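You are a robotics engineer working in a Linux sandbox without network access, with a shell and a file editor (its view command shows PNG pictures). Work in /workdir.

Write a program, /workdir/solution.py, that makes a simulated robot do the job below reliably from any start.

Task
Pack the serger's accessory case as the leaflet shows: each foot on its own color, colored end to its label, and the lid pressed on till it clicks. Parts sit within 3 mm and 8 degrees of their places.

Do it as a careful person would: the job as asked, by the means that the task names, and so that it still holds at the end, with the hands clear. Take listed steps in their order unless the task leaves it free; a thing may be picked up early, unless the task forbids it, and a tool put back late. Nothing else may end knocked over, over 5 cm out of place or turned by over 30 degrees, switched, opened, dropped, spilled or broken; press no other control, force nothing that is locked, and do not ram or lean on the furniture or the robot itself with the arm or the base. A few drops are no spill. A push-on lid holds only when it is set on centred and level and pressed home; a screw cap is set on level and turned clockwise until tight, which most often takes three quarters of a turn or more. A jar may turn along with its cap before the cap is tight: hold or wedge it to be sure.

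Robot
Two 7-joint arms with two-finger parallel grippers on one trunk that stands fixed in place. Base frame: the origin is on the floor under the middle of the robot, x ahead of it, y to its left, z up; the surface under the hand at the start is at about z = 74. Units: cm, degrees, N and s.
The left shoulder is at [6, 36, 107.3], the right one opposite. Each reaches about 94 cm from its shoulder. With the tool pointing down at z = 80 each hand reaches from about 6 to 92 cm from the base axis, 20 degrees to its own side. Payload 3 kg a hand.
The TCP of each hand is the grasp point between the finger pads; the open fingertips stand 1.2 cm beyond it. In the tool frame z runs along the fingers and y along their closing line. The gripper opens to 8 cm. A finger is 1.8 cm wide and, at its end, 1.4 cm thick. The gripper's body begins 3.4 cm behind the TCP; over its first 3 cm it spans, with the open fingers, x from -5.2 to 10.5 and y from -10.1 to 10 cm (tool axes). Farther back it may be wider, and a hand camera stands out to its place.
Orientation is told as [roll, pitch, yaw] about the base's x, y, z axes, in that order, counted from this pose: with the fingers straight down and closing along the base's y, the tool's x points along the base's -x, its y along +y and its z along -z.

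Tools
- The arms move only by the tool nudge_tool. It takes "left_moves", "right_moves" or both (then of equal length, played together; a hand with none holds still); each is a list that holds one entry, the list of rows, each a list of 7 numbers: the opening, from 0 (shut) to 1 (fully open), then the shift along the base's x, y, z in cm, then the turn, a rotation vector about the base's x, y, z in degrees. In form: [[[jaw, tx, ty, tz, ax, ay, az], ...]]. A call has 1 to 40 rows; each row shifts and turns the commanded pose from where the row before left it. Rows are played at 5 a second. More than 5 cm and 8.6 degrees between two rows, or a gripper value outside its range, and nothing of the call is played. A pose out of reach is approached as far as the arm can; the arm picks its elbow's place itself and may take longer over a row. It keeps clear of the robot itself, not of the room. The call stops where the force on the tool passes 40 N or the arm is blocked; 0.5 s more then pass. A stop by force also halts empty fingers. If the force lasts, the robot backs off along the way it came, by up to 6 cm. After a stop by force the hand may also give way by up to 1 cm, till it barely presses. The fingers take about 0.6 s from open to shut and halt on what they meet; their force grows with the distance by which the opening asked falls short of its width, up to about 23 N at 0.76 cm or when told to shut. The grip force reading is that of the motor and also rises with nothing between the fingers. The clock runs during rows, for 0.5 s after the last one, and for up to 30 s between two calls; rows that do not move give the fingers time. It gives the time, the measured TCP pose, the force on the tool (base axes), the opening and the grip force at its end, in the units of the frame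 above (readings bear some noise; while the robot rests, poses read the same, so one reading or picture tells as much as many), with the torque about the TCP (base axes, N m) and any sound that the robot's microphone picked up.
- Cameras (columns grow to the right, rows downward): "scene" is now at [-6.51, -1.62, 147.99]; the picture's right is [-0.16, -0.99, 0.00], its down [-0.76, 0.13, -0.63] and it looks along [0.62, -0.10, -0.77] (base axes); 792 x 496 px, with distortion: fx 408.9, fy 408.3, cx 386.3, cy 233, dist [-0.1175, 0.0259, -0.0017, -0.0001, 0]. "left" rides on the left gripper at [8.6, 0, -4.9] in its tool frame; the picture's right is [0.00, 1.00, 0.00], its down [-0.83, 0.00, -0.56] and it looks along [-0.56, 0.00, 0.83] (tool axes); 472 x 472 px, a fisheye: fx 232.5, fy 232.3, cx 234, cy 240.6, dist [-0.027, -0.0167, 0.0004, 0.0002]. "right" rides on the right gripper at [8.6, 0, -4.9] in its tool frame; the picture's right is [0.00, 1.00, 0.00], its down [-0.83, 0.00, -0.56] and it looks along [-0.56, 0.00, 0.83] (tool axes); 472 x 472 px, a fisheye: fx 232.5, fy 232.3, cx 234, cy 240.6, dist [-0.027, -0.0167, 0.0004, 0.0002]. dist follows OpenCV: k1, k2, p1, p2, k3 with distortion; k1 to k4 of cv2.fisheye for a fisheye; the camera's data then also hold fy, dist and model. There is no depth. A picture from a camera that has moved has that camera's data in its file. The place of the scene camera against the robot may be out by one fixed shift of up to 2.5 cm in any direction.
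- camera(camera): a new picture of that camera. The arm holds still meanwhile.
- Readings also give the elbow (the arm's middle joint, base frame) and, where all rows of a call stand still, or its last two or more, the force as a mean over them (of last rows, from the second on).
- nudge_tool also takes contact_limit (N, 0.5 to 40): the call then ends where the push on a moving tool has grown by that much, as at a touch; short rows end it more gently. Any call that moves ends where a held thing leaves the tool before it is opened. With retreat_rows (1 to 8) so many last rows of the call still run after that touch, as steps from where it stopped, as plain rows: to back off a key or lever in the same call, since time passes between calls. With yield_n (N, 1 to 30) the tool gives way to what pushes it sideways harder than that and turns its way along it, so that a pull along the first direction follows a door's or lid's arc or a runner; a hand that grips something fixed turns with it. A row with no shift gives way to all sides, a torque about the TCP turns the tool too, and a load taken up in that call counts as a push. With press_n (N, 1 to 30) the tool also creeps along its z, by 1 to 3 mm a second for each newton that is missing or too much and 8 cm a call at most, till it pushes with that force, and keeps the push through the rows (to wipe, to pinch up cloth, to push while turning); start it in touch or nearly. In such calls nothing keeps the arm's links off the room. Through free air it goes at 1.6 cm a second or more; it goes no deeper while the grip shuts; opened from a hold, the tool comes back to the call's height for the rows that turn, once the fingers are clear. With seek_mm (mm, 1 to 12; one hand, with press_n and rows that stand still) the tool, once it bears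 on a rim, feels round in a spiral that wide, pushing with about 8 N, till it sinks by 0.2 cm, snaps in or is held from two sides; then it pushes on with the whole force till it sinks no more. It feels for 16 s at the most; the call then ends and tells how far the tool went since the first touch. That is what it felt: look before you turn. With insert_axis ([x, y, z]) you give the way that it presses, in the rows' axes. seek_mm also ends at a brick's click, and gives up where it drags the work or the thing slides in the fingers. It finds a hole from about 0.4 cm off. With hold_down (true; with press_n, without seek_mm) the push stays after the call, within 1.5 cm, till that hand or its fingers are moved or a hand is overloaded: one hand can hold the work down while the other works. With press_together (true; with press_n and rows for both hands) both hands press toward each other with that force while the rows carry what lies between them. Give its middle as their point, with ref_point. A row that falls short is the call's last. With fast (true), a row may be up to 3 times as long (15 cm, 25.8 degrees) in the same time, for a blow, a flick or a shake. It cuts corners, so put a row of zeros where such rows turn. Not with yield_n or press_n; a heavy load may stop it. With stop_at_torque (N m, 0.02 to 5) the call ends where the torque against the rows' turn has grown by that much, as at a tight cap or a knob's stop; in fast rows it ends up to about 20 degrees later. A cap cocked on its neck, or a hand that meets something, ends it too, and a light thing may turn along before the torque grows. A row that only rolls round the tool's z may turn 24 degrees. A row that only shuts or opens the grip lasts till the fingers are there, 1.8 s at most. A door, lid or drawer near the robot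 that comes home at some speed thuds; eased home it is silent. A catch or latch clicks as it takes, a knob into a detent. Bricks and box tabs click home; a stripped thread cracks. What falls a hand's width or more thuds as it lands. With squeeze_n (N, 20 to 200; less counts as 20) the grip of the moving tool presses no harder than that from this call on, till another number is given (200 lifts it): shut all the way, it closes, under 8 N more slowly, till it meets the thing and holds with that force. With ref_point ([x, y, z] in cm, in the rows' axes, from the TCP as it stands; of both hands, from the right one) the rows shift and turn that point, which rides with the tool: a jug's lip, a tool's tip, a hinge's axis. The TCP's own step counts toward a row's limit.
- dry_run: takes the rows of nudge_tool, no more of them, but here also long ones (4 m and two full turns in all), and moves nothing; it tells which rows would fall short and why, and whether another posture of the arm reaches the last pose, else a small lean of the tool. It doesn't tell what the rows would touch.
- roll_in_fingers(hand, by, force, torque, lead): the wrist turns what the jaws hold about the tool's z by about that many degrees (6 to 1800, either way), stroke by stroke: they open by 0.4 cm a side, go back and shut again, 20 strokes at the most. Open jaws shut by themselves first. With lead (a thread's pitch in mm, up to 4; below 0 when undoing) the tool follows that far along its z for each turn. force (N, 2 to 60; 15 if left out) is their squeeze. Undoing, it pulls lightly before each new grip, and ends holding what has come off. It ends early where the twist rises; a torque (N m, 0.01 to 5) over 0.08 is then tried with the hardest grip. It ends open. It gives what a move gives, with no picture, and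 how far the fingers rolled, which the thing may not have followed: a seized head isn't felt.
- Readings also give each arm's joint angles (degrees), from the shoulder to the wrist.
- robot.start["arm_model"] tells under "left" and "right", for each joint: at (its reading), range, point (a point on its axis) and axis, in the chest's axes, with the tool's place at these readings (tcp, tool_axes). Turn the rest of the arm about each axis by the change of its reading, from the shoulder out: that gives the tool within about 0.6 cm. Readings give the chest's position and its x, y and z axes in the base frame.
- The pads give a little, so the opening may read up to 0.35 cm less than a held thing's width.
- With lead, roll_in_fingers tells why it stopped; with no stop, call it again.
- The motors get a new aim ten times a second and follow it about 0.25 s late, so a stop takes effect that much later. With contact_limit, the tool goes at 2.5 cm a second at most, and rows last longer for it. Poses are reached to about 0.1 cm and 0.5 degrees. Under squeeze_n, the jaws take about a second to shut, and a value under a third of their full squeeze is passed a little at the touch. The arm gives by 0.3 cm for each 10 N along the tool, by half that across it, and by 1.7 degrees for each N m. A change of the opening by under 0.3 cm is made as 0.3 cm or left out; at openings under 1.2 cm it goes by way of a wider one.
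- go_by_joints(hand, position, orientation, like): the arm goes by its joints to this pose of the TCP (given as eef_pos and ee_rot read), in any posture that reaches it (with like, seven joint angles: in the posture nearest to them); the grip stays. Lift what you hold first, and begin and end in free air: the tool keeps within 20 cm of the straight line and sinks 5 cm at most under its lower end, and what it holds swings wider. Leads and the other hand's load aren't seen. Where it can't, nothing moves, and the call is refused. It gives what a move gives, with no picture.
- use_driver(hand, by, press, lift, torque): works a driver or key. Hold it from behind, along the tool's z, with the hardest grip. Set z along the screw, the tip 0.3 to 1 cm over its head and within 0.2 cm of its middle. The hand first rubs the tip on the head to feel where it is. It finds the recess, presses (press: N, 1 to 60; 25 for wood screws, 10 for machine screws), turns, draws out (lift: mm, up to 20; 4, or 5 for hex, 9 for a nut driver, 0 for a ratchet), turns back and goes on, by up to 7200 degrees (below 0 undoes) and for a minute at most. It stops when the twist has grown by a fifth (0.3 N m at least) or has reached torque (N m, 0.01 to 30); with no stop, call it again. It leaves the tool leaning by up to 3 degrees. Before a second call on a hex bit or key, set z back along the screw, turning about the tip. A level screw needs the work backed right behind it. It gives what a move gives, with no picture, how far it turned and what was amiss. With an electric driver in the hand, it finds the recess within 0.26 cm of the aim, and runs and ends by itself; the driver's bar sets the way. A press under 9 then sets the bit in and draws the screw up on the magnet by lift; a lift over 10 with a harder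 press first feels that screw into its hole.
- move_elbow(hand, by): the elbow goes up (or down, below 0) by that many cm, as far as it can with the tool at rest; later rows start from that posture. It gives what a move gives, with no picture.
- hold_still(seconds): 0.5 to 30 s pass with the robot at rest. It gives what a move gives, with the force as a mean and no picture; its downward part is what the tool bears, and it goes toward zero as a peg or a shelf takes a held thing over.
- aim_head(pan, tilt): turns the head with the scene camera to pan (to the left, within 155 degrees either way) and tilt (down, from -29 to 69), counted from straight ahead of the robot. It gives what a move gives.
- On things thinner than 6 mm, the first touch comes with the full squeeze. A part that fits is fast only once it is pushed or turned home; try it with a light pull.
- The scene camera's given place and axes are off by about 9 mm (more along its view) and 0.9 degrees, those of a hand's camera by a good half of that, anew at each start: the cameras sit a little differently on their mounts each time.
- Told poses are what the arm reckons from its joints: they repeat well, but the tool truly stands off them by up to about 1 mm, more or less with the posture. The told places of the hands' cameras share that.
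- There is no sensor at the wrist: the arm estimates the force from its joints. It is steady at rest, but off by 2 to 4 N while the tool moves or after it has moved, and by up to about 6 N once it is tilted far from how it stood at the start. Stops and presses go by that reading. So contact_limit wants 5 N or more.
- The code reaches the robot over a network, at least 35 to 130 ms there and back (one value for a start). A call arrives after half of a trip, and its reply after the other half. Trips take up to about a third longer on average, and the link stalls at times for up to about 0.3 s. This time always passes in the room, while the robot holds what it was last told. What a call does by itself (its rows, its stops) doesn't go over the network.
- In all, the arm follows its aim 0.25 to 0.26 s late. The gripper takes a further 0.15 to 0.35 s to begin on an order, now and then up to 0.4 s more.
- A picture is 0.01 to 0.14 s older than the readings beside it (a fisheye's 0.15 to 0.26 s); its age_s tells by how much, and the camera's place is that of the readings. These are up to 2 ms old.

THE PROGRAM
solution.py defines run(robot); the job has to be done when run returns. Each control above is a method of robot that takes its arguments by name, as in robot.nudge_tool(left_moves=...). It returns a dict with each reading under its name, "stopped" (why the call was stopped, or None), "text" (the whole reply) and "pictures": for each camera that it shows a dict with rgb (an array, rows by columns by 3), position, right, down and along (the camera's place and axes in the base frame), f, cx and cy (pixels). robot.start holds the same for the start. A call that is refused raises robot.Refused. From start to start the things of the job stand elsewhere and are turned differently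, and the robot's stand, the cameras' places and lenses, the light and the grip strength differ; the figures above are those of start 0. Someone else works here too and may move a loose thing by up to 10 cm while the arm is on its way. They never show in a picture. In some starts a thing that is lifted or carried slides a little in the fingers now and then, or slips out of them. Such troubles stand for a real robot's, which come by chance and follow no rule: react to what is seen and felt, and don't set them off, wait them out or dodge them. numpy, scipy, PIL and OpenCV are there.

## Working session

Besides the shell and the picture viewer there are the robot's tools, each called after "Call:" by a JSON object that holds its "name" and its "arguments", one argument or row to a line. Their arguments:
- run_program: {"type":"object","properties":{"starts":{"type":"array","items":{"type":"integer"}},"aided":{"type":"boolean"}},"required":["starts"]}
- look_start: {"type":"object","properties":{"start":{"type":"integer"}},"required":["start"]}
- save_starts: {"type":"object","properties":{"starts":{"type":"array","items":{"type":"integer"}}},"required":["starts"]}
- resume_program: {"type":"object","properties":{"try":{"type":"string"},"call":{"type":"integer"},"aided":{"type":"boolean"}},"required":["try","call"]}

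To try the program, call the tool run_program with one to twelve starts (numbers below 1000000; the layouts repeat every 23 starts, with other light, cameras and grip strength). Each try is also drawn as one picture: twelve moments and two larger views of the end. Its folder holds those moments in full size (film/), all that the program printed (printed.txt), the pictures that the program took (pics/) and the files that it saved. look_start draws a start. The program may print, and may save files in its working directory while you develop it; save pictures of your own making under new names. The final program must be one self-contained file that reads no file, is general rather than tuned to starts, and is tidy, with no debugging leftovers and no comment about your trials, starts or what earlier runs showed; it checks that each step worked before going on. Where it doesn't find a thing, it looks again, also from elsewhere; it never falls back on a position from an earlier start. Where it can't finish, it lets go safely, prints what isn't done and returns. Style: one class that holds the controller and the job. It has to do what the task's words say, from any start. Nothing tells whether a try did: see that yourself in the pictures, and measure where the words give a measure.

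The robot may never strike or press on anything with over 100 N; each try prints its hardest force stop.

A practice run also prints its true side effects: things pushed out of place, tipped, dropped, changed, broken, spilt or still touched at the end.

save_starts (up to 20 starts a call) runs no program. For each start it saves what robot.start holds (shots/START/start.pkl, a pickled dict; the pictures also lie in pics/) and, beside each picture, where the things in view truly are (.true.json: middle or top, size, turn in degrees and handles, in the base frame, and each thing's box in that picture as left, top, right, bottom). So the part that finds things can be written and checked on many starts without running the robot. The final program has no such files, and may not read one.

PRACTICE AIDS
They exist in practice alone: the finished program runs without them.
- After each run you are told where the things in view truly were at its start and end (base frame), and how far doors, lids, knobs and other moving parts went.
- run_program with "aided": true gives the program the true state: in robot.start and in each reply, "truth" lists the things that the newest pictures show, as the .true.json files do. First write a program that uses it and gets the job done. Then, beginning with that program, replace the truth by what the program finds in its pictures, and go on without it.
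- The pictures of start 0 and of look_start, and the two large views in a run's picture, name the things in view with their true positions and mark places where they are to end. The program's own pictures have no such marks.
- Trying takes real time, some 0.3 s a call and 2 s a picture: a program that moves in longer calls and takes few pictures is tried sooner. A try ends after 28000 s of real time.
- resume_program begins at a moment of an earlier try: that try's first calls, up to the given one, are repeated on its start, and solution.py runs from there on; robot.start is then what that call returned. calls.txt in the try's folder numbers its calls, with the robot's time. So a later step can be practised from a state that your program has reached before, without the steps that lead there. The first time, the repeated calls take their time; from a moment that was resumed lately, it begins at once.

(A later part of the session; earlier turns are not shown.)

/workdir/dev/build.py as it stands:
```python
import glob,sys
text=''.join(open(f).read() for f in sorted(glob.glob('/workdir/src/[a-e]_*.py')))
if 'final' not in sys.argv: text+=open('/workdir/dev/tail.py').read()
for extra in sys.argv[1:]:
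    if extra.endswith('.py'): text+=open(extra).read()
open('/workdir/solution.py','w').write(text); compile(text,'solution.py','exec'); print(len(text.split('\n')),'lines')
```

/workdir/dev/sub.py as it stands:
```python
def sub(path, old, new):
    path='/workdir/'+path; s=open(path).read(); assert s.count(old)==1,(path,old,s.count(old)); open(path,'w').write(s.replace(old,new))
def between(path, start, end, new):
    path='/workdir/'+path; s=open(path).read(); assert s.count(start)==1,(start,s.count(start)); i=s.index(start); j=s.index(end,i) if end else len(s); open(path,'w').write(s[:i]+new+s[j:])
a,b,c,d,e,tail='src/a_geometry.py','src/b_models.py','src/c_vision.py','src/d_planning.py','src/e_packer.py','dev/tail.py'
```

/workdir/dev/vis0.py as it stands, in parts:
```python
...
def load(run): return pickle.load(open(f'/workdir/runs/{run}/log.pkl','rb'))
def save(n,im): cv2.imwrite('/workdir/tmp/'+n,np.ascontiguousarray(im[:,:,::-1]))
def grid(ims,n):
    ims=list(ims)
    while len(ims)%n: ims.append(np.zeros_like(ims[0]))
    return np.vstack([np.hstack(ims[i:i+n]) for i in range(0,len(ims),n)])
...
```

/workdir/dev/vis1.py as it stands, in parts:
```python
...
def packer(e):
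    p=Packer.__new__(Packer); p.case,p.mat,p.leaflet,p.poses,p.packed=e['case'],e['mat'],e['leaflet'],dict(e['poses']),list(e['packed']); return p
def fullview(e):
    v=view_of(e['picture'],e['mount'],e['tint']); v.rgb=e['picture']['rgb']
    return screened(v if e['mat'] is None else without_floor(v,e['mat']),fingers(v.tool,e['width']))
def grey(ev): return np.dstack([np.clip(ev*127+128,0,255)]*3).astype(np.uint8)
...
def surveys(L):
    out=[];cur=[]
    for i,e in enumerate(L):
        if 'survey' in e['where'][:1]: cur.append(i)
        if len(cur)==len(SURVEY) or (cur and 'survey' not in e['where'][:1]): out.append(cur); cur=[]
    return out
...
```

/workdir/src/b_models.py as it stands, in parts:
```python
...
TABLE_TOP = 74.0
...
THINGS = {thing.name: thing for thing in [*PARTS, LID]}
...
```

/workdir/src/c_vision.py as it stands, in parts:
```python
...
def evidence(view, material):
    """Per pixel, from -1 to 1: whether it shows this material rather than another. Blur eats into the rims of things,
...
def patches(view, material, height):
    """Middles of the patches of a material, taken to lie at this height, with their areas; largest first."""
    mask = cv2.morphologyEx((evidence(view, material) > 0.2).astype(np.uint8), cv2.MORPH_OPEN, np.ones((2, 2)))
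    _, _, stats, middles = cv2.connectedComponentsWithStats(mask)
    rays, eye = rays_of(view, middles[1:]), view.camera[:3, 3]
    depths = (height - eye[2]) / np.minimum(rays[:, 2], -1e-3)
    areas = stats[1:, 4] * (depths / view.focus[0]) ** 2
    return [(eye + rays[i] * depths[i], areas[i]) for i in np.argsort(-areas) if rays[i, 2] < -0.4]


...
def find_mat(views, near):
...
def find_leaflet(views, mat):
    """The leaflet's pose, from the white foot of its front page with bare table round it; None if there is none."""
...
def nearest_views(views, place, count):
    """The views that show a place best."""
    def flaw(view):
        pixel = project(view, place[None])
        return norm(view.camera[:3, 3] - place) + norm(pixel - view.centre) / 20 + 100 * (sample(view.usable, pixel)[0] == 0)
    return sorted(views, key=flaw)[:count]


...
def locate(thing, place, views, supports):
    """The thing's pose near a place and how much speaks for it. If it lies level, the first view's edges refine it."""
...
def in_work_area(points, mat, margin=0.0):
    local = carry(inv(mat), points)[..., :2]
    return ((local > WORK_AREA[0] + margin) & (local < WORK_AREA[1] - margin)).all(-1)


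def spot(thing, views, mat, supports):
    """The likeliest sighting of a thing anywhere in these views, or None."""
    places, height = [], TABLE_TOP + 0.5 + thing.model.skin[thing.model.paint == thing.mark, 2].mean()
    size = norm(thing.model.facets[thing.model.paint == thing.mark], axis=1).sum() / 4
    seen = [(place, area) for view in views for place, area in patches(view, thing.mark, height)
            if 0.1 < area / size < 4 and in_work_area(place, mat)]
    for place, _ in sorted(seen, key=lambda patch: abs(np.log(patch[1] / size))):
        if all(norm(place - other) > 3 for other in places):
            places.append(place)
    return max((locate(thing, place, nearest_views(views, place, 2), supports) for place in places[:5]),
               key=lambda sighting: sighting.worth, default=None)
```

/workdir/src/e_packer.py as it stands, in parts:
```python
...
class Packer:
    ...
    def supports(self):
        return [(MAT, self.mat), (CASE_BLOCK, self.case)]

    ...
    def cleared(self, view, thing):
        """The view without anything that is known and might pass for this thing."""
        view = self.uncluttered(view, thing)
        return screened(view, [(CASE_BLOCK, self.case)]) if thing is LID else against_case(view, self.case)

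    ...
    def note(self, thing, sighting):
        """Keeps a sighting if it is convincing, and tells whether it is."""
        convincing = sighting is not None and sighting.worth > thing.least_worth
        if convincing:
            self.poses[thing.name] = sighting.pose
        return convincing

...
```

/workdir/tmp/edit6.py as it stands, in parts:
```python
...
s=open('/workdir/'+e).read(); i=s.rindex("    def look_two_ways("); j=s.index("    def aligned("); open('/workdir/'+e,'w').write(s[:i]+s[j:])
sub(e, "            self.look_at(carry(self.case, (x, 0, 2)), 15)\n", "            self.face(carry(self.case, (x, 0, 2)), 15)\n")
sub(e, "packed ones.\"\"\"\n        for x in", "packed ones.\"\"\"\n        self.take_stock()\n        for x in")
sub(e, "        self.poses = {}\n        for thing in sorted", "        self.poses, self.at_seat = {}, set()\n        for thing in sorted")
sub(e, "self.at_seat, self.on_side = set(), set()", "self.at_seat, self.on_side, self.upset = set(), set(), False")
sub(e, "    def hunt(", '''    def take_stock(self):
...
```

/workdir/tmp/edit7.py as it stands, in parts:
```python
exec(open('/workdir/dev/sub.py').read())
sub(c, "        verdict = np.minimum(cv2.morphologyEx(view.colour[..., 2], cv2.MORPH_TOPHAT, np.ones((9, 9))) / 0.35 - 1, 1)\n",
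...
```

```bash
cd /workdir && tail -c +29001 src/e_packer.py; echo ------; cat dev/tail.py; echo -----; cat dev/bench.py; echo ----; cat dev/vis1.py
```

```text
------


# ---- development tracing
import pickle as _pickle, time as _time, sys as _sys, traceback as _tb
np.set_printoptions(precision=2, suppress=True, linewidth=200)
_LOG, _TRUTH, _TROUBLES = [], {}, []
_NAMES = {'lid': 'accessory case lid', 'case': 'accessory case'}
_OUT = open('trace.txt', 'w')


def _say(*a): print(*a, file=_OUT, flush=True)


def _true(name):
    return _TRUTH.get(_NAMES.get(name, name))


def _err(thing, pose):
    t = _true(thing.name)
    if not t: return ''
    e = (carry(pose, (thing.model.low * (1, 1, 0) + thing.model.high) / 2) - t['centre']) @ pose_of(turn=Z * heading(pose[:3, 0]))[:3, :3]
    dy = (heading(pose[:3, 0]) - t['yaw'] - (90 if 'foot' in thing.name else 0) + 180) % 360 - 180
    if len(getattr(thing, 'spins', ())) > 1: dy = (dy + 90) % 180 - 90
    return 'err %s dyaw %.1f tilt %.1f/%d' % (e, 0 if thing.name == 'thimble' else dy, angle(pose[:3, 2], Z), t['tilt'])


class _Robot:
    def __init__(s, r): s.r, s.start, s.Refused, s.n, s.t, s.elbow, s.thing = r, r.start, r.Refused, 0, 0, 0, None
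    def __getattr__(s, name):
        def call(**kw):
            reply = getattr(s.r, name)(**kw); s.n += 1; s.t = reply.get('time', s.t)
            if name == 'camera':
                s.picture = reply['pictures']; s.truth = reply.get('truth', [])
                for t in s.truth:
                    o = _TRUTH.get(t['name'])
                    if o and norm(np.subtract(o['centre'], t['centre'])) > 0.25 and t['name'] != _NAMES.get(getattr(s, 'thing', 0), getattr(s, 'thing', 0)):
                        _say('      MOVED', t['name'], o['centre'], '->', t['centre'], o['yaw'], t['yaw'], t['tilt'])
                    _TRUTH[t['name']] = t
            if name == 'nudge_tool':
                s.elbow = max(s.elbow, reply['left_elbow'][1])
                if reply['stopped'] or reply.get('heard') or 'short' in reply['text']:
                    _say('      !', s.n, reply['stopped'], reply.get('heard'), [l[:160] for l in reply['text'].split('\n') if 'short' in l])
            if name == 'dry_run' and 'fall short' in reply['text']: _say('      dry:', reply['text'][:170].replace('\n', ' '))
            return reply
        return call


def _trace(name, after=None):
    inner = getattr(Packer, name)
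    def outer(s, *a, **kw):
        t0 = _time.process_time()
        try: result = inner(s, *a, **kw)
        except Exception as e:
            if not hasattr(e, 'told'):
                e.told = 1; _say('%4d %5.0fs %s TROUBLE in %s: %s' % (s.robot.n, s.robot.t, s.hand[0], name, e)); _TROUBLES.append('%s: %s' % (getattr(s.robot, 'thing', ''), e))
            raise
        text = after(s, result, *a, **kw) if after else ''
        if text is not None: _say('%4d %5.0fs %s %s %s (%.1fs)' % (s.robot.n, s.robot.t, s.hand[0], name, text, _time.process_time() - t0))
        return result
    setattr(Packer, name, outer)


def _looked(s, view):
    f, names = _sys._getframe(2), []
    while f and len(names) < 3:
        if f.f_code.co_name not in ('outer', '<listcomp>', '<lambda>', 'look_at', 'look', 'look_two_ways', '_named'): names.append(f.f_code.co_name)
        f = f.f_back
    _LOG.append(dict(call=s.robot.n, where=names, hand=s.hand, picture=s.robot.picture[s.hand], truth=s.robot.truth, mount=s.arm.mount, tint=s.arm.tint,
                     width=s.width(), case=s.case, mat=s.mat, leaflet=s.leaflet, poses=dict(s.poses), packed=list(s.packed), thing=getattr(s.robot, 'thing', None),
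                     held=s.load and s.load.held, joints=s.reading[s.hand + '_joint angles']))


def _planned(s, p, thing):
    if p is None: return 'NO PLAN'
    pose = s.poses[thing.name]
    a, b = posture(p.hand, p.grasp), posture(p.hand, p.goal); ax = abs(p.held[1, :3]).argmax()
    return '%s ax%d skew %.0f pitch %.0f roll %.0f open %.1f/%.1f str %.1f tw %.0f -> %s pitch %.0f tw %.0f' % (
        'direct' if p.direct else 'RELOC', ax, min(angle(pose[:3, ax], p.grasp[:3, 1]), angle(-pose[:3, ax], p.grasp[:3, 1])) * (thing.name != 'thimble'),
        np.degrees(np.arcsin(p.grasp[2, 0])), np.degrees(np.arcsin(p.grasp[2, 1])), p.opening, p.width, a.stretch, a.twist, (p.goal @ p.held)[:2, 3].round(), np.degrees(np.arcsin(p.goal[2, 0])), b.twist)


def _measured(s, goal):
    if goal is None: return 'CASE LOST'
    d = np.r_[change(np.eye(4), inv(_LOG[-1]['held']) @ s.load.held)]
    return 'held change %s %s; goal %s; case %s' % (d, _err(s.load.thing, s.tool() @ s.load.held), np.r_[change(moved(s.tool(), -s.load.thing.hover * Z), goal)][[0, 1, 2, 5]], _err(EMPTY_CASE, s.case))


_trace('picture', _looked)
_trace('get_bearings', lambda s, r: 'case %s mat %s' % (_err(EMPTY_CASE, s.case) or s.case[:3, 3], s.mat[:3, 3]))
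_trace('calibrate_camera', lambda s, r: '%s tint %s %s' % (np.r_[change(MOUNT, s.arm.mount)], s.arm.tint, _err(EMPTY_CASE, s.case)))
_trace('survey', lambda s, r: 'mat %s leaflet %s true %s' % (s.mat[:3, 3], None if s.leaflet is None else carry(s.leaflet, X * 9.65), (_true('accessory case leaflet') or {}).get('centre')))
_trace('note', lambda s, r, thing, g: '%s %s' % (thing.name, g and 'w %.1f at %s %s' % (g.worth, g.pose[:3, 3].round(1), _err(thing, g.pose))))
_trace('sight', lambda s, r, thing, views: None if r else thing.name + ' NOT THERE')
_trace('choose_plan', _planned)
_trace('pick', lambda s, r, p: 'width %.2f/%.2f' % (s.width(), p.width))
_trace('measure_load', _measured)
_trace('press', lambda s, r, goal, h: 'to %.2f: z %.2f F %.1f' % (h, r, s.push()))
_trace('is_seated', lambda s, r, thing, views: '%s %s %s %s' % (thing.name, r, _err(thing, s.case @ thing.seat), 'sharp %.2f miss %.2f' % (s.last.sharpness, s.last.miss)))
for _n in ('hunt', 'find_case_again', 'set_down'): _trace(_n)
for _n in ('travel', 'approach', 'lower_into_seat', 'bring_over_seat', 'aligned', 'take_stock', 'attempt', 'set_up', 'inspect', 'get_clear', 'withdraw'): _trace(_n, lambda *a, **k: None)
_attempt = Packer.attempt
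def _named(s, thing):
    s.robot.thing = thing.name; _say('--', thing.name, 'failures', s.failures)
    return _attempt(s, thing)
Packer.attempt = _named


def run(robot):
    r = _Robot(robot)
    try:
        Packer(r).do_job()
    except Exception:
        _tb.print_exc(file=_sys.stdout)
    print('END time %.0f calls %d pictures %d cpu %.0f troubles %d %s' % (r.t, r.n, len(_LOG), _time.process_time(), len(_TROUBLES), '; '.join(dict.fromkeys(_TROUBLES))[:300]))
    _pickle.dump(_LOG, open('log.pkl', 'wb'))
-----
"""survey benchmark: python3 dev/bench.py [-a] runs..."""
exec(open('/workdir/dev/vis1.py').read())
from multiprocessing import Pool
import os
cv2.setNumThreads(1)
DATA=['017_start%d'%s for s in (1,4,7,9,10,11,13,22)]+['011_start0','011_start2']
def err(thing,pose,t):
    e=(carry(pose,(thing.model.low*(1,1,0)+thing.model.high)/2)-t['centre'])@pose_of(turn=Z*heading(pose[:3,0]))[:3,:3]
    dy=(heading(pose[:3,0])-t['yaw']-(90 if 'foot' in thing.name else 0)+180)%360-180
    if len(thing.spins)>1: dy=(dy+90)%180-90
    if thing.name=='thimble' or t['tilt']>45: dy=0
    return e,dy,angle(pose[:3,2],Z),t['tilt']
def bad(x): return abs(x[0]).max()>.3 or abs(x[1])>4 or abs(x[2]-x[3])>6
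def show(x): return 'err %s dyaw %.1f tilt %.0f/%d'%(x[0].round(2),*x[1:])
def do(run):
    L=load(run); out=[]
    for s in surveys(L)[:2]:
        if len(s)<len(SURVEY): continue
        p=packer(L[s[0]]); views=[fullview(L[i]) for i in s]; t0=time.time()
        T={t['name']:t for i in s for t in L[i]['truth']}
        p.mat=find_mat(views,p.mat[:3,3]); p.leaflet=find_leaflet(views,p.mat); p.poses={}
        out.append('%s call %d mat %s leaflet %s %s'%(run,L[s[0]]['call'],p.mat[:2,3].round(1),p.leaflet is not None and carry(p.leaflet,X*9.65)[:2].round(1),T.get('accessory case leaflet',{}).get('centre')))
        line=[]
        for th in sorted(THINGS.values(),key=lambda th:-th.model.high[0]):
            if th.name in p.packed: continue
            vs=[p.cleared(v,th) for v in views]
            g=spot(th,vs,p.mat,p.supports()); t=T.get(NAMES.get(th.name,th.name))
            if g is None: out.append('   %s NONE'%th.name); continue
            ag=agreement(th.model,g.pose,nearest_views(vs,g.pose[:3,3],2)); p.note(th,g)
            x=err(th,g.pose,t) if t else None
            h=None
            if '-a' in sys.argv and x and not bad(x):
                big=shape(box('x',th.model.high[0]+.5,th.model.high[1]+.5,(-.3,th.model.high[2]+.5)),spacing=5)
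                v2=[screened(v,[(big,g.pose)]) for v in vs]; h=spot(th,v2,p.mat,p.supports())
            line.append('%s %.1f/%.2f'%(th.name[:8],g.worth,ag)+(' [%.1f/%.2f]'%(h.worth,agreement(th.model,h.pose,nearest_views(v2,h.pose[:3,3],2))) if h else ''))
            if x and bad(x): out.append('   %s w %.1f %s'%(th.name,g.worth,show(x)))
        out.append('   '+'; '.join(line)+' (%.0fs)'%(time.time()-t0))
    return '\n'.join(out)
if __name__=='__main__':
    runs=[a for a in sys.argv[1:] if a[0]!='-'] or DATA
    with Pool(2) as p:
        for r in p.imap(do,runs): print(r,flush=True)
----
exec(open('/workdir/dev/vis0.py').read())
def newview(e):
    v=view_of(e['picture'],e['mount'],e['tint']); rgb=e['picture']['rgb']
    v=screened(v,fingers(v.tool,e['width'])); v.rgb=rgb; return v
NAMES={'lid':'accessory case lid','case':'accessory case'}
def tr(e,name):
    return next((t for t in e['truth'] if t['name']==NAMES.get(name,name)),None)
def others(e,name=None):
    poses={**e['poses'],**{n:e['case']@THINGS[n].seat for n in e['packed']}}
    return [(THINGS[n].outline,p) for n,p in poses.items() if n!=name]
def draw(im,A,view,model,pose,colour=(0,255,255),found=True,reach=2):
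    e=find_edges(model,pose,view,reach)
    for p,f in zip(project(view,carry(pose,e.points)),e.found):
        cv2.circle(im,tuple(np.round((A@[*p,1])*8).astype(int)),9,colour,-1,cv2.LINE_AA,3)
        if found: cv2.circle(im,tuple(np.round((A@[*f,1])*8).astype(int)),7,(255,0,255),-1,cv2.LINE_AA,3)
def zoom(view,c,half,size,gain=1.3):
    k=size/(2*half); A=np.array([[k,0,size/2-k*c[0]],[0,k,size/2-k*c[1]]])
    return np.clip(cv2.warpAffine(view.rgb,A,(size,size),flags=cv2.INTER_CUBIC)*float(gain),0,255).astype(np.uint8),A
import json
def picview(run,name,mount,tint):
    p=json.load(open(f'/workdir/runs/{run}/pics/{name}.json')); p['rgb']=cv2.imread(f'/workdir/runs/{run}/pics/{name}.png')[:,:,::-1].copy()
    m=moved(MOUNT,mount[:3],mount[3:]); v=view_of(p,m,np.array(tint)); v=screened(v,fingers(v.tool,8)); v.rgb=p['rgb']; return v
def packer(e):
    p=Packer.__new__(Packer); p.case,p.mat,p.leaflet,p.poses,p.packed=e['case'],e['mat'],e['leaflet'],dict(e['poses']),list(e['packed']); return p
def fullview(e):
    v=view_of(e['picture'],e['mount'],e['tint']); v.rgb=e['picture']['rgb']
    return screened(v if e['mat'] is None else without_floor(v,e['mat']),fingers(v.tool,e['width']))
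def grey(ev): return np.dstack([np.clip(ev*127+128,0,255)]*3).astype(np.uint8)
def label(im,t): cv2.putText(im,t,(3,14),0,.45,(255,255,0),1,cv2.LINE_AA); return im
def surveys(L):
    out=[];cur=[]
    for i,e in enumerate(L):
        if 'survey' in e['where'][:1]: cur.append(i)
        if len(cur)==len(SURVEY) or (cur and 'survey' not in e['where'][:1]): out.append(cur); cur=[]
    return out
def agreement(model, pose, views):
    total, area = np.sum([support(model, pose[None], view, evidence_maps(model, view)) for view in views], (0, 2))
    return total / (area + 1)
```

```bash
cd /workdir && cat > tmp/pat.py <<'EOF'
exec(open('/workdir/dev/vis1.py').read())
run,name,k=sys.argv[1],sys.argv[2],int(sys.argv[3])
L=load(run); s=surveys(L)[k]
p=packer(L[s[0]]); views=[fullview(L[i]) for i in s]
T={t['name']:t for i in s for t in L[i]['truth']}
p.mat=find_mat(views,p.mat[:3,3]); p.leaflet=find_leaflet(views,p.mat); p.poses={}
th=THINGS[name]
for o in sorted(THINGS.values(),key=lambda th:-th.model.high[0]):
    if o is th: break
    if o.name not in p.packed: p.note(o,spot(o,[p.cleared(v,o) for v in views],p.mat,p.supports()))
vs=[p.cleared(v,th) for v in views]
height=TABLE_TOP + 0.5 + th.model.skin[th.model.paint == th.mark, 2].mean()
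size = norm(th.model.facets[th.model.paint == th.mark], axis=1).sum() / 4
print('size',size,'true',T[name]['centre'])
seen=[(i,pl,a) for i,v in enumerate(vs) for pl,a in patches(v,th.mark,height) if 0.1<a/size<4 and in_work_area(pl,p.mat)]
for i,pl,a in sorted(seen,key=lambda x:abs(np.log(x[2]/size)))[:25]: print(i,pl.round(1),round(a,1),'<<<' if norm(pl-T[name]['centre'])<4 else '')
ims=[]
for v in nearest_views(vs,np.array(T[name]['centre']),3):
    ims+= [v.rgb, grey(evidence(v,th.mark))]
save('ev.png',grid(ims,2)) if False else cv2.imwrite('tmp/ev.png',np.vstack([np.hstack(ims[::2]),np.hstack(ims[1::2])])[:,:,::-1])
EOF
OMP_NUM_THREADS=1 python3 tmp/pat.py 017_start1 'oil bottle' 0
```

```text
size 8.839152154195009 true [65.4, 14.4, 75.7]
3 [67.1 -2.3 75.3] 8.1 
9 [ 69.1 -17.8  75.3] 9.8 
8 [ 63.7 -22.4  75.3] 7.9 
1 [50.6 -8.2 75.3] 7.7 
5 [ 80.9 -17.3  75.3] 10.3 
5 [64.8 14.6 75.3] 7.4 <<<
1 [65.2 14.6 75.3] 10.6 <<<
2 [65.  14.  75.3] 10.7 <<<
0 [64.6 14.7 75.3] 10.8 <<<
0 [ 51.5 -19.7  75.3] 7.2 
7 [59.1  2.6 75.3] 7.0 
8 [ 62.5 -46.5  75.3] 11.3 
2 [50.7 -6.5 75.3] 6.9 
0 [ 57.1 -18.6  75.3] 11.5 
8 [62.3  5.2 75.3] 6.8 
3 [64.6 14.2 75.3] 11.8 <<<
7 [ 63.5 -22.9  75.3] 6.5 
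5 [ 69.6 -16.5  75.3] 6.4 
10 [ 68.7 -20.3  75.3] 6.3 
7 [65.  15.9 75.3] 12.6 <<<
2 [ 65.7 -10.8  75.3] 6.1 
9 [ 75.5 -46.3  75.3] 5.9 
9 [64.5 -5.7 75.3] 5.8 
0 [80.7 -0.1 75.3] 5.5 
0 [68.9 -6.3 75.3] 5.4 
```

View /workdir/tmp/ev.png

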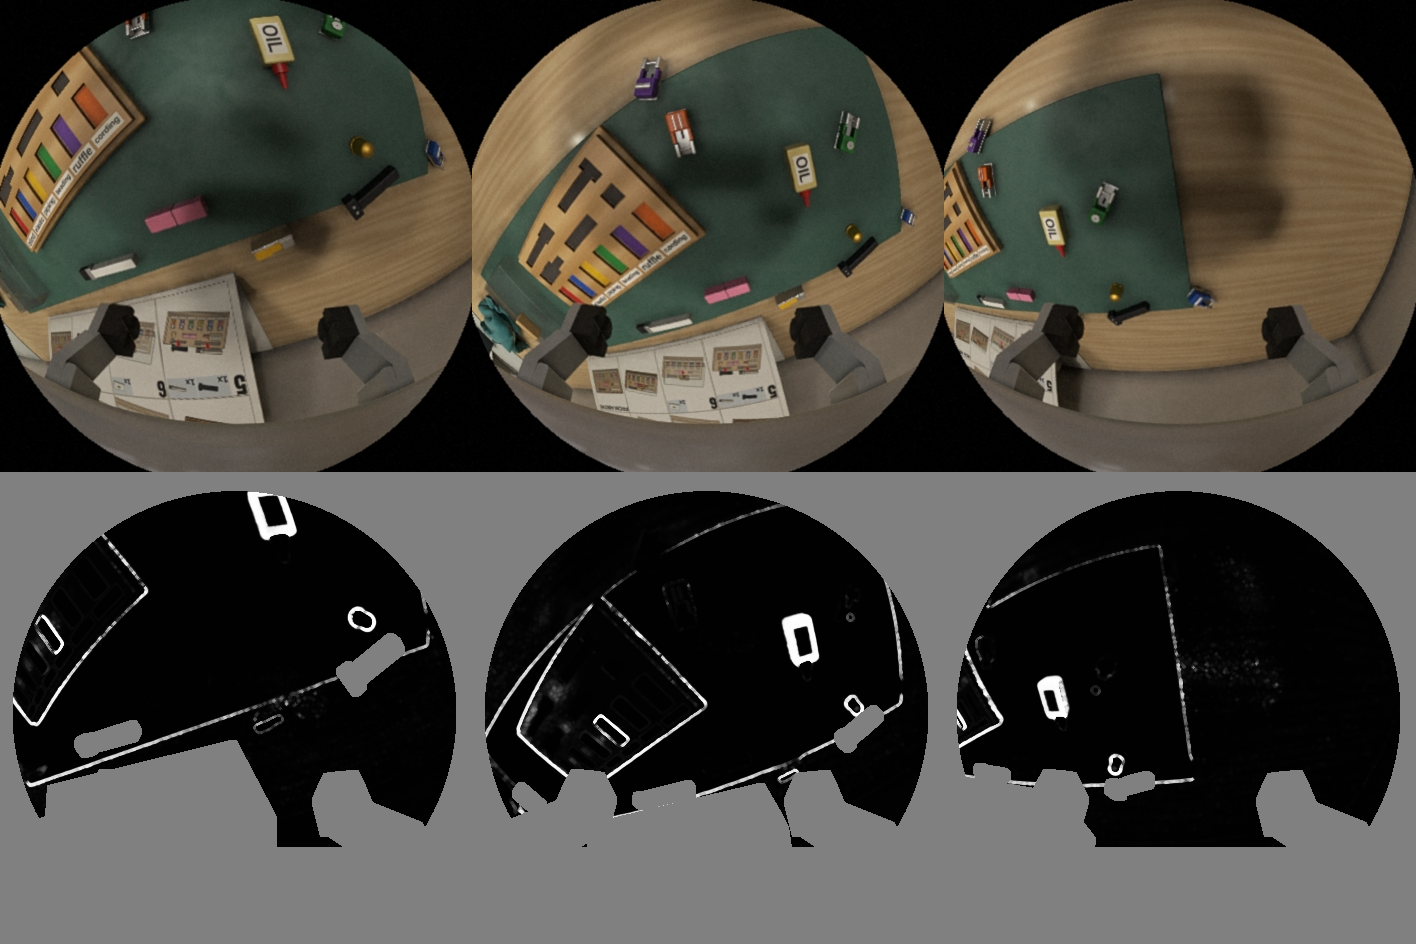

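```bash
cd /workdir && python3 - <<'EOF'
exec(open('/workdir/dev/sub.py').read())
sub(c,"""    mask = cv2.morphologyEx((evidence(view, material) > 0.2).astype(np.uint8), cv2.MORPH_OPEN, np.ones((2, 2)))
""","""    mask = cv2.morphologyEx((evidence(view, material) > 0.2).astype(np.uint8), cv2.MORPH_OPEN, np.ones((4, 4)))
""")
sub(c,"""    for place, _ in sorted(seen, key=lambda patch: abs(np.log(patch[1] / size))):
        if all(norm(place - other) > 3 for other in places):
            places.append(place)
    return max((locate(thing, place, nearest_views(views, place, 2), supports) for place in places[:5]),
""","""
    def promise(patch):
        \"\"\"The best patches are of the right size, and other views have such a patch there too.\"\"\"
        return sum(np.exp(-np.log(area / size) ** 2 - (norm(place - patch[0]) / 1.5) ** 2) for place, area in seen)

    for place, _ in sorted(seen, key=promise, reverse=True):
        if all(norm(place - other) > 3 for other in places):
            places.append(place)
    return max((locate(thing, place, nearest_views(views, place, 2), supports) for place in places[:6]),
""")
EOF
python3 dev/build.py; OMP_NUM_THREADS=1 python3 dev/bench.py
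```

```text
1529 lines
017_start1 call 36 mat [66.  -9.1] leaflet [ 94.2 -18.7] [93.9, -18.5, 87.3]
   looper brush w 10.7 err [ 0.32 -0.01 -0.08] dyaw 0.5 tilt 0/0
   ruffle foot w 4.6 err [-0.    0.03  0.13] dyaw -4.1 tilt 10/18
   lid 27.2/0.08; looper b 10.7/0.69; needle i 9.1/0.74; oil bott 11.6/0.85; needle c 10.8/0.89; piping f 2.1/0.10; elastic  4.2/0.53; blind he 4.0/0.44; cording  4.1/0.50; ruffle f 4.6/0.52; beading  4.6/0.41; thimble 2.2/0.45 (40s)
017_start1 call 107 mat [66.  -9.1] leaflet [ 94.2 -18.6] [93.9, -18.5, 87.3]
   lid w 25.0 err [-0.55 -0.26 -0.  ] dyaw 0.6 tilt 0/0
   needle inserter w 9.2 err [0.16 0.02 0.15] dyaw -0.0 tilt 9/0
   piping foot w -1.5 err [34.68  3.17 -1.56] dyaw -126.0 tilt 90/7
   ruffle foot w 4.8 err [-0.03  0.05  0.11] dyaw -4.3 tilt 14/18
   lid 25.0/0.08; looper b 10.7/0.70; needle i 9.2/0.75; oil bott 11.1/0.84; needle c 10.8/0.89; piping f -1.5/-0.25; elastic  4.1/0.52; blind he 4.1/0.44; cording  4.0/0.47; ruffle f 4.8/0.54; beading  4.6/0.42; thimble 2.4/0.53 (37s)
017_start4 call 36 mat [76.1 -9.9] leaflet [105.2 -12.4] [104.9, -12.2, 87.3]
   lid w 32.7 err [-0.29 -0.31 -0.03] dyaw 0.1 tilt 0/0
   lid 32.7/0.08; looper b 10.4/0.75; needle i 7.6/0.58; oil bott 8.9/0.73; needle c 10.6/0.93; piping f 3.0/0.35; elastic  4.9/0.53; blind he 4.7/0.48; cording  4.6/0.50; ruffle f 4.8/0.56; beading  2.8/0.49; thimble 3.0/0.70 (40s)
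017_start4 call 526 mat [76.1 -9.9] leaflet [105.2 -12.4] [104.9, -12.2, 87.3]
   needle case w 4.2 err [ 0.22 -0.17  0.42] dyaw 0.0 tilt 0/90
   lid 32.9/0.08; looper b 10.6/0.75; needle i 7.9/0.62; needle c 4.2/0.32 (18s)
017_start7 call 36 mat [71.3 -4. ] leaflet [98.7 -6.6] [98.2, -6.8, 87.3]
   lid w 27.6 err [-0.33 -0.16  0.01] dyaw 0.5 tilt 0/0
   piping foot w 3.8 err [-0.06 -0.51  0.01] dyaw -5.6 tilt 0/0
   elastic foot w 4.4 err [ 0.13 -0.07 -0.09] dyaw -0.7 tilt 13/23
   beading foot w 3.9 err [ 0.13 -0.12  0.3 ] dyaw -0.4 tilt 7/0
   lid 27.6/0.08; looper b 10.8/0.67; needle i 7.4/0.67; oil bott 11.8/0.85; needle c 9.4/0.90; piping f 3.8/0.37; elastic  4.4/0.49; blind he 4.4/0.49; cording  4.3/0.43; ruffle f 4.2/0.55; beading  3.9/0.43; thimble 2.7/0.59 (39s)
017_start7 call 275 mat [71.3 -4. ] leaflet [98.9 -6.9] [98.2, -6.8, 87.3]
   needle case w 9.3 err [-0.01 -0.31  0.02] dyaw -0.2 tilt 0/0
   elastic foot NONE
   blind hem foot w 1.0 err [0.22 0.12 0.23] dyaw 5.9 tilt 0/8
   ruffle foot w 4.8 err [-0.19 -0.11  0.23] dyaw 0.5 tilt 6/20
   beading foot w 4.0 err [ 0.17 -0.13  0.37] dyaw -1.9 tilt 10/0
   lid 30.4/0.09; looper b 10.8/0.74; needle i 8.9/0.64; oil bott 12.3/0.84; needle c 9.3/0.84; blind he 1.0/0.04; cording  4.6/0.47; ruffle f 4.8/0.52; beading  4.0/0.46; thimble 2.8/0.64 (35s)
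017_start9 call 36 mat [66.1 -4.1] leaflet [ 95.  -11.2] [94.6, -11.0, 87.3]
   lid w 27.7 err [-0.41 -0.23  0.02] dyaw 0.6 tilt 0/0
   looper brush w 9.1 err [-0.09  0.01  0.14] dyaw 1.4 tilt 90/0
   lid 27.7/0.09; looper b 9.1/0.52; needle i 7.0/0.55; oil bott 10.7/0.81; needle c 8.2/0.85; piping f 2.6/0.37; elastic  5.1/0.53; blind he 3.9/0.46; cording  4.0/0.45; ruffle f 4.9/0.50; beading  4.5/0.52; thimble 3.0/0.59 (41s)
017_start9 call 145 mat [66.2 -4.1] leaflet [ 94.9 -11.2] [94.6, -11.0, 87.3]
   blind hem foot NONE
   ruffle foot w 4.1 err [ 0.03  0.14 -0.03] dyaw -4.7 tilt 0/0
   lid 27.1/0.08; looper b 9.0/0.53; needle i 6.8/0.55; oil bott 10.8/0.64; needle c 8.8/0.87; cording  4.4/0.44; ruffle f 4.1/0.44; beading  3.9/0.38; thimble 3.0/0.60 (31s)
017_start10 call 36 mat [71.2 -4.1] leaflet [99.2 -3.4] [98.7, -3.3, 87.3]
   elastic foot w 5.2 err [ 0.3   0.05 -0.01] dyaw -0.4 tilt 0/0
   lid 27.4/0.08; looper b 9.8/0.61; needle i 8.4/0.73; oil bott 12.1/0.84; needle c 10.8/0.90; piping f 3.1/0.32; elastic  5.2/0.51; blind he 2.9/0.36; cording  4.0/0.51; ruffle f 4.7/0.54; beading  4.1/0.39; thimble 2.6/0.65 (35s)
017_start10 call 113 mat [71.2 -4.1] leaflet [99.2 -3.5] [98.7, -3.3, 87.3]
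   elastic foot NONE
   lid 31.2/0.09; looper b 10.2/0.51; needle i 7.5/0.68; oil bott 10.6/0.74; needle c 9.8/0.87; blind he 3.9/0.39; cording  4.6/0.52; ruffle f 4.6/0.52; beading  4.0/0.31; thimble 3.0/0.65 (35s)
017_start11 call 36 mat [66.2 -4.1] leaflet [94.5 -9. ] [94.2, -8.7, 87.3]
   elastic foot w 4.5 err [-0.19 -0.35  0.01] dyaw -0.9 tilt 0/0
   cording foot w 5.0 err [0.02 0.16 0.18] dyaw -0.4 tilt 9/0
   lid 32.0/0.08; looper b 11.4/0.66; needle i 6.7/0.52; oil bott 8.8/0.61; needle c 10.5/0.87; piping f 3.9/0.29; elastic  4.5/0.39; blind he 3.7/0.39; cording  5.0/0.52; ruffle f 4.5/0.48; beading  3.9/0.40; thimble 2.4/0.47 (42s)
017_start11 call 122 mat [66.2 -4.1] leaflet [94.5 -8.9] [94.2, -8.7, 87.3]
   elastic foot w 1.4 err [-23.03  14.71  -1.8 ] dyaw -45.8 tilt 0/8
   cording foot w 4.7 err [-0.04  0.14  0.19] dyaw -1.5 tilt 9/0
   ruffle foot w 4.4 err [ 0.32  0.03 -0.02] dyaw -0.8 tilt 0/0
   lid 32.1/0.08; looper b 11.7/0.68; needle i 6.6/0.58; oil bott 7.1/0.23; needle c 9.7/0.81; elastic  1.4/0.11; blind he 3.2/0.35; cording  4.7/0.49; ruffle f 4.4/0.46; beading  3.5/0.36; thimble 2.4/0.46 (40s)
017_start13 call 36 mat [71.3  1. ] leaflet [99.7 -2.5] [99.0, -2.4, 87.3]
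   ruffle foot w 4.7 err [-0.04  0.16  0.24] dyaw 0.2 tilt 24/14
   lid 26.9/0.07; looper b 10.8/0.63; needle i 8.6/0.62; oil bott 9.0/0.78; needle c 10.5/0.92; piping f 4.2/0.42; elastic  4.0/0.46; blind he 4.6/0.48; cording  4.8/0.48; ruffle f 4.7/0.53; beading  3.9/0.43; thimble 2.2/0.58 (38s)
017_start13 call 206 mat [71.3  1. ] leaflet [99.7 -2.6] [99.0, -2.4, 87.3]
   cording foot NONE
   lid 26.2/0.07; looper b 10.8/0.63; needle i 9.1/0.70; oil bott 9.6/0.77; needle c 10.7/0.93; ruffle f 4.4/0.49; beading  3.5/0.46; thimble 2.4/0.58 (30s)
017_start22 call 36 mat [66.1  6. ] leaflet [94.5  1.7] [94.0, 1.8, 87.3]
   needle inserter w 6.3 err [-0.31 -0.15  0.02] dyaw 0.7 tilt 171/9
   beading foot w 3.7 err [ 0.03 -0.24  0.3 ] dyaw -1.1 tilt 8/15
   lid 31.6/0.08; looper b 10.0/0.61; needle i 6.3/0.58; oil bott 9.8/0.62; needle c 10.5/0.90; piping f 3.7/0.39; elastic  4.5/0.48; blind he 3.4/0.28; cording  4.2/0.37; ruffle f 5.4/0.57; beading  3.7/0.42; thimble 2.4/0.51 (40s)
017_start22 call 200 mat [66.2  6. ] leaflet [94.3  1.8] [94.0, 1.8, 87.3]
   needle inserter w 7.1 err [ 0.11 -0.06  0.34] dyaw 0.5 tilt 7/9
   ruffle foot NONE
   thimble w 2.5 err [ 0.06  0.4  -0.06] dyaw 0.0 tilt 0/0
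   lid 31.4/0.08; looper b 9.8/0.60; needle i 7.1/0.73; oil bott 10.4/0.69; needle c 10.0/0.88; beading  3.1/0.38; thimble 2.5/0.43 (30s)
011_start0 call 36 mat [66.2 -9. ] leaflet [ 93.9 -10.1] [93.4, -10.1, 87.3]
   lid 30.2/0.08; looper b 10.2/0.70; needle i 8.2/0.71; oil bott 10.5/0.79; needle c 8.6/0.84; piping f 3.3/0.29; elastic  5.4/0.58; blind he 4.8/0.52; cording  4.5/0.53; ruffle f 5.4/0.51; beading  4.3/0.48; thimble 2.8/0.67 (49s)
011_start2 call 36 mat [65.9  4.9] leaflet [94.6  3.2] [94.2, 3.5, 87.3]
   needle inserter w 9.3 err [ 0.1  -0.31  0.34] dyaw -0.2 tilt 17/27
   blind hem foot w 3.9 err [0.16 0.02 0.41] dyaw 1.0 tilt 10/0
   lid 30.2/0.09; looper b 11.2/0.70; needle i 9.3/0.76; oil bott 8.6/0.58; needle c 10.5/0.84; piping f 3.5/0.32; elastic  3.9/0.37; blind he 3.9/0.36; cording  4.4/0.43; ruffle f 5.2/0.47; beading  4.1/0.40; thimble 2.4/0.54 (60s)
011_start2 call 646 mat [65.9  4.9] leaflet [94.6  3.3] [94.2, 3.5, 87.3]
   lid w 24.2 err [ 0.49  0.1  -0.02] dyaw 0.5 tilt 0/0
   piping foot w 0.6 err [-0.29 -0.35 -2.97] dyaw -131.1 tilt 90/0
   beading foot w 1.4 err [-0.82 -0.1  -3.07] dyaw -70.6 tilt 90/0
   lid 24.2/0.07; piping f 0.6/-0.00; beading  1.4/-0.09 (19s)
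```

```bash
cd /workdir
python3 dev/build.py; python3 -c "import solution"
```

```text
1529 lines
```

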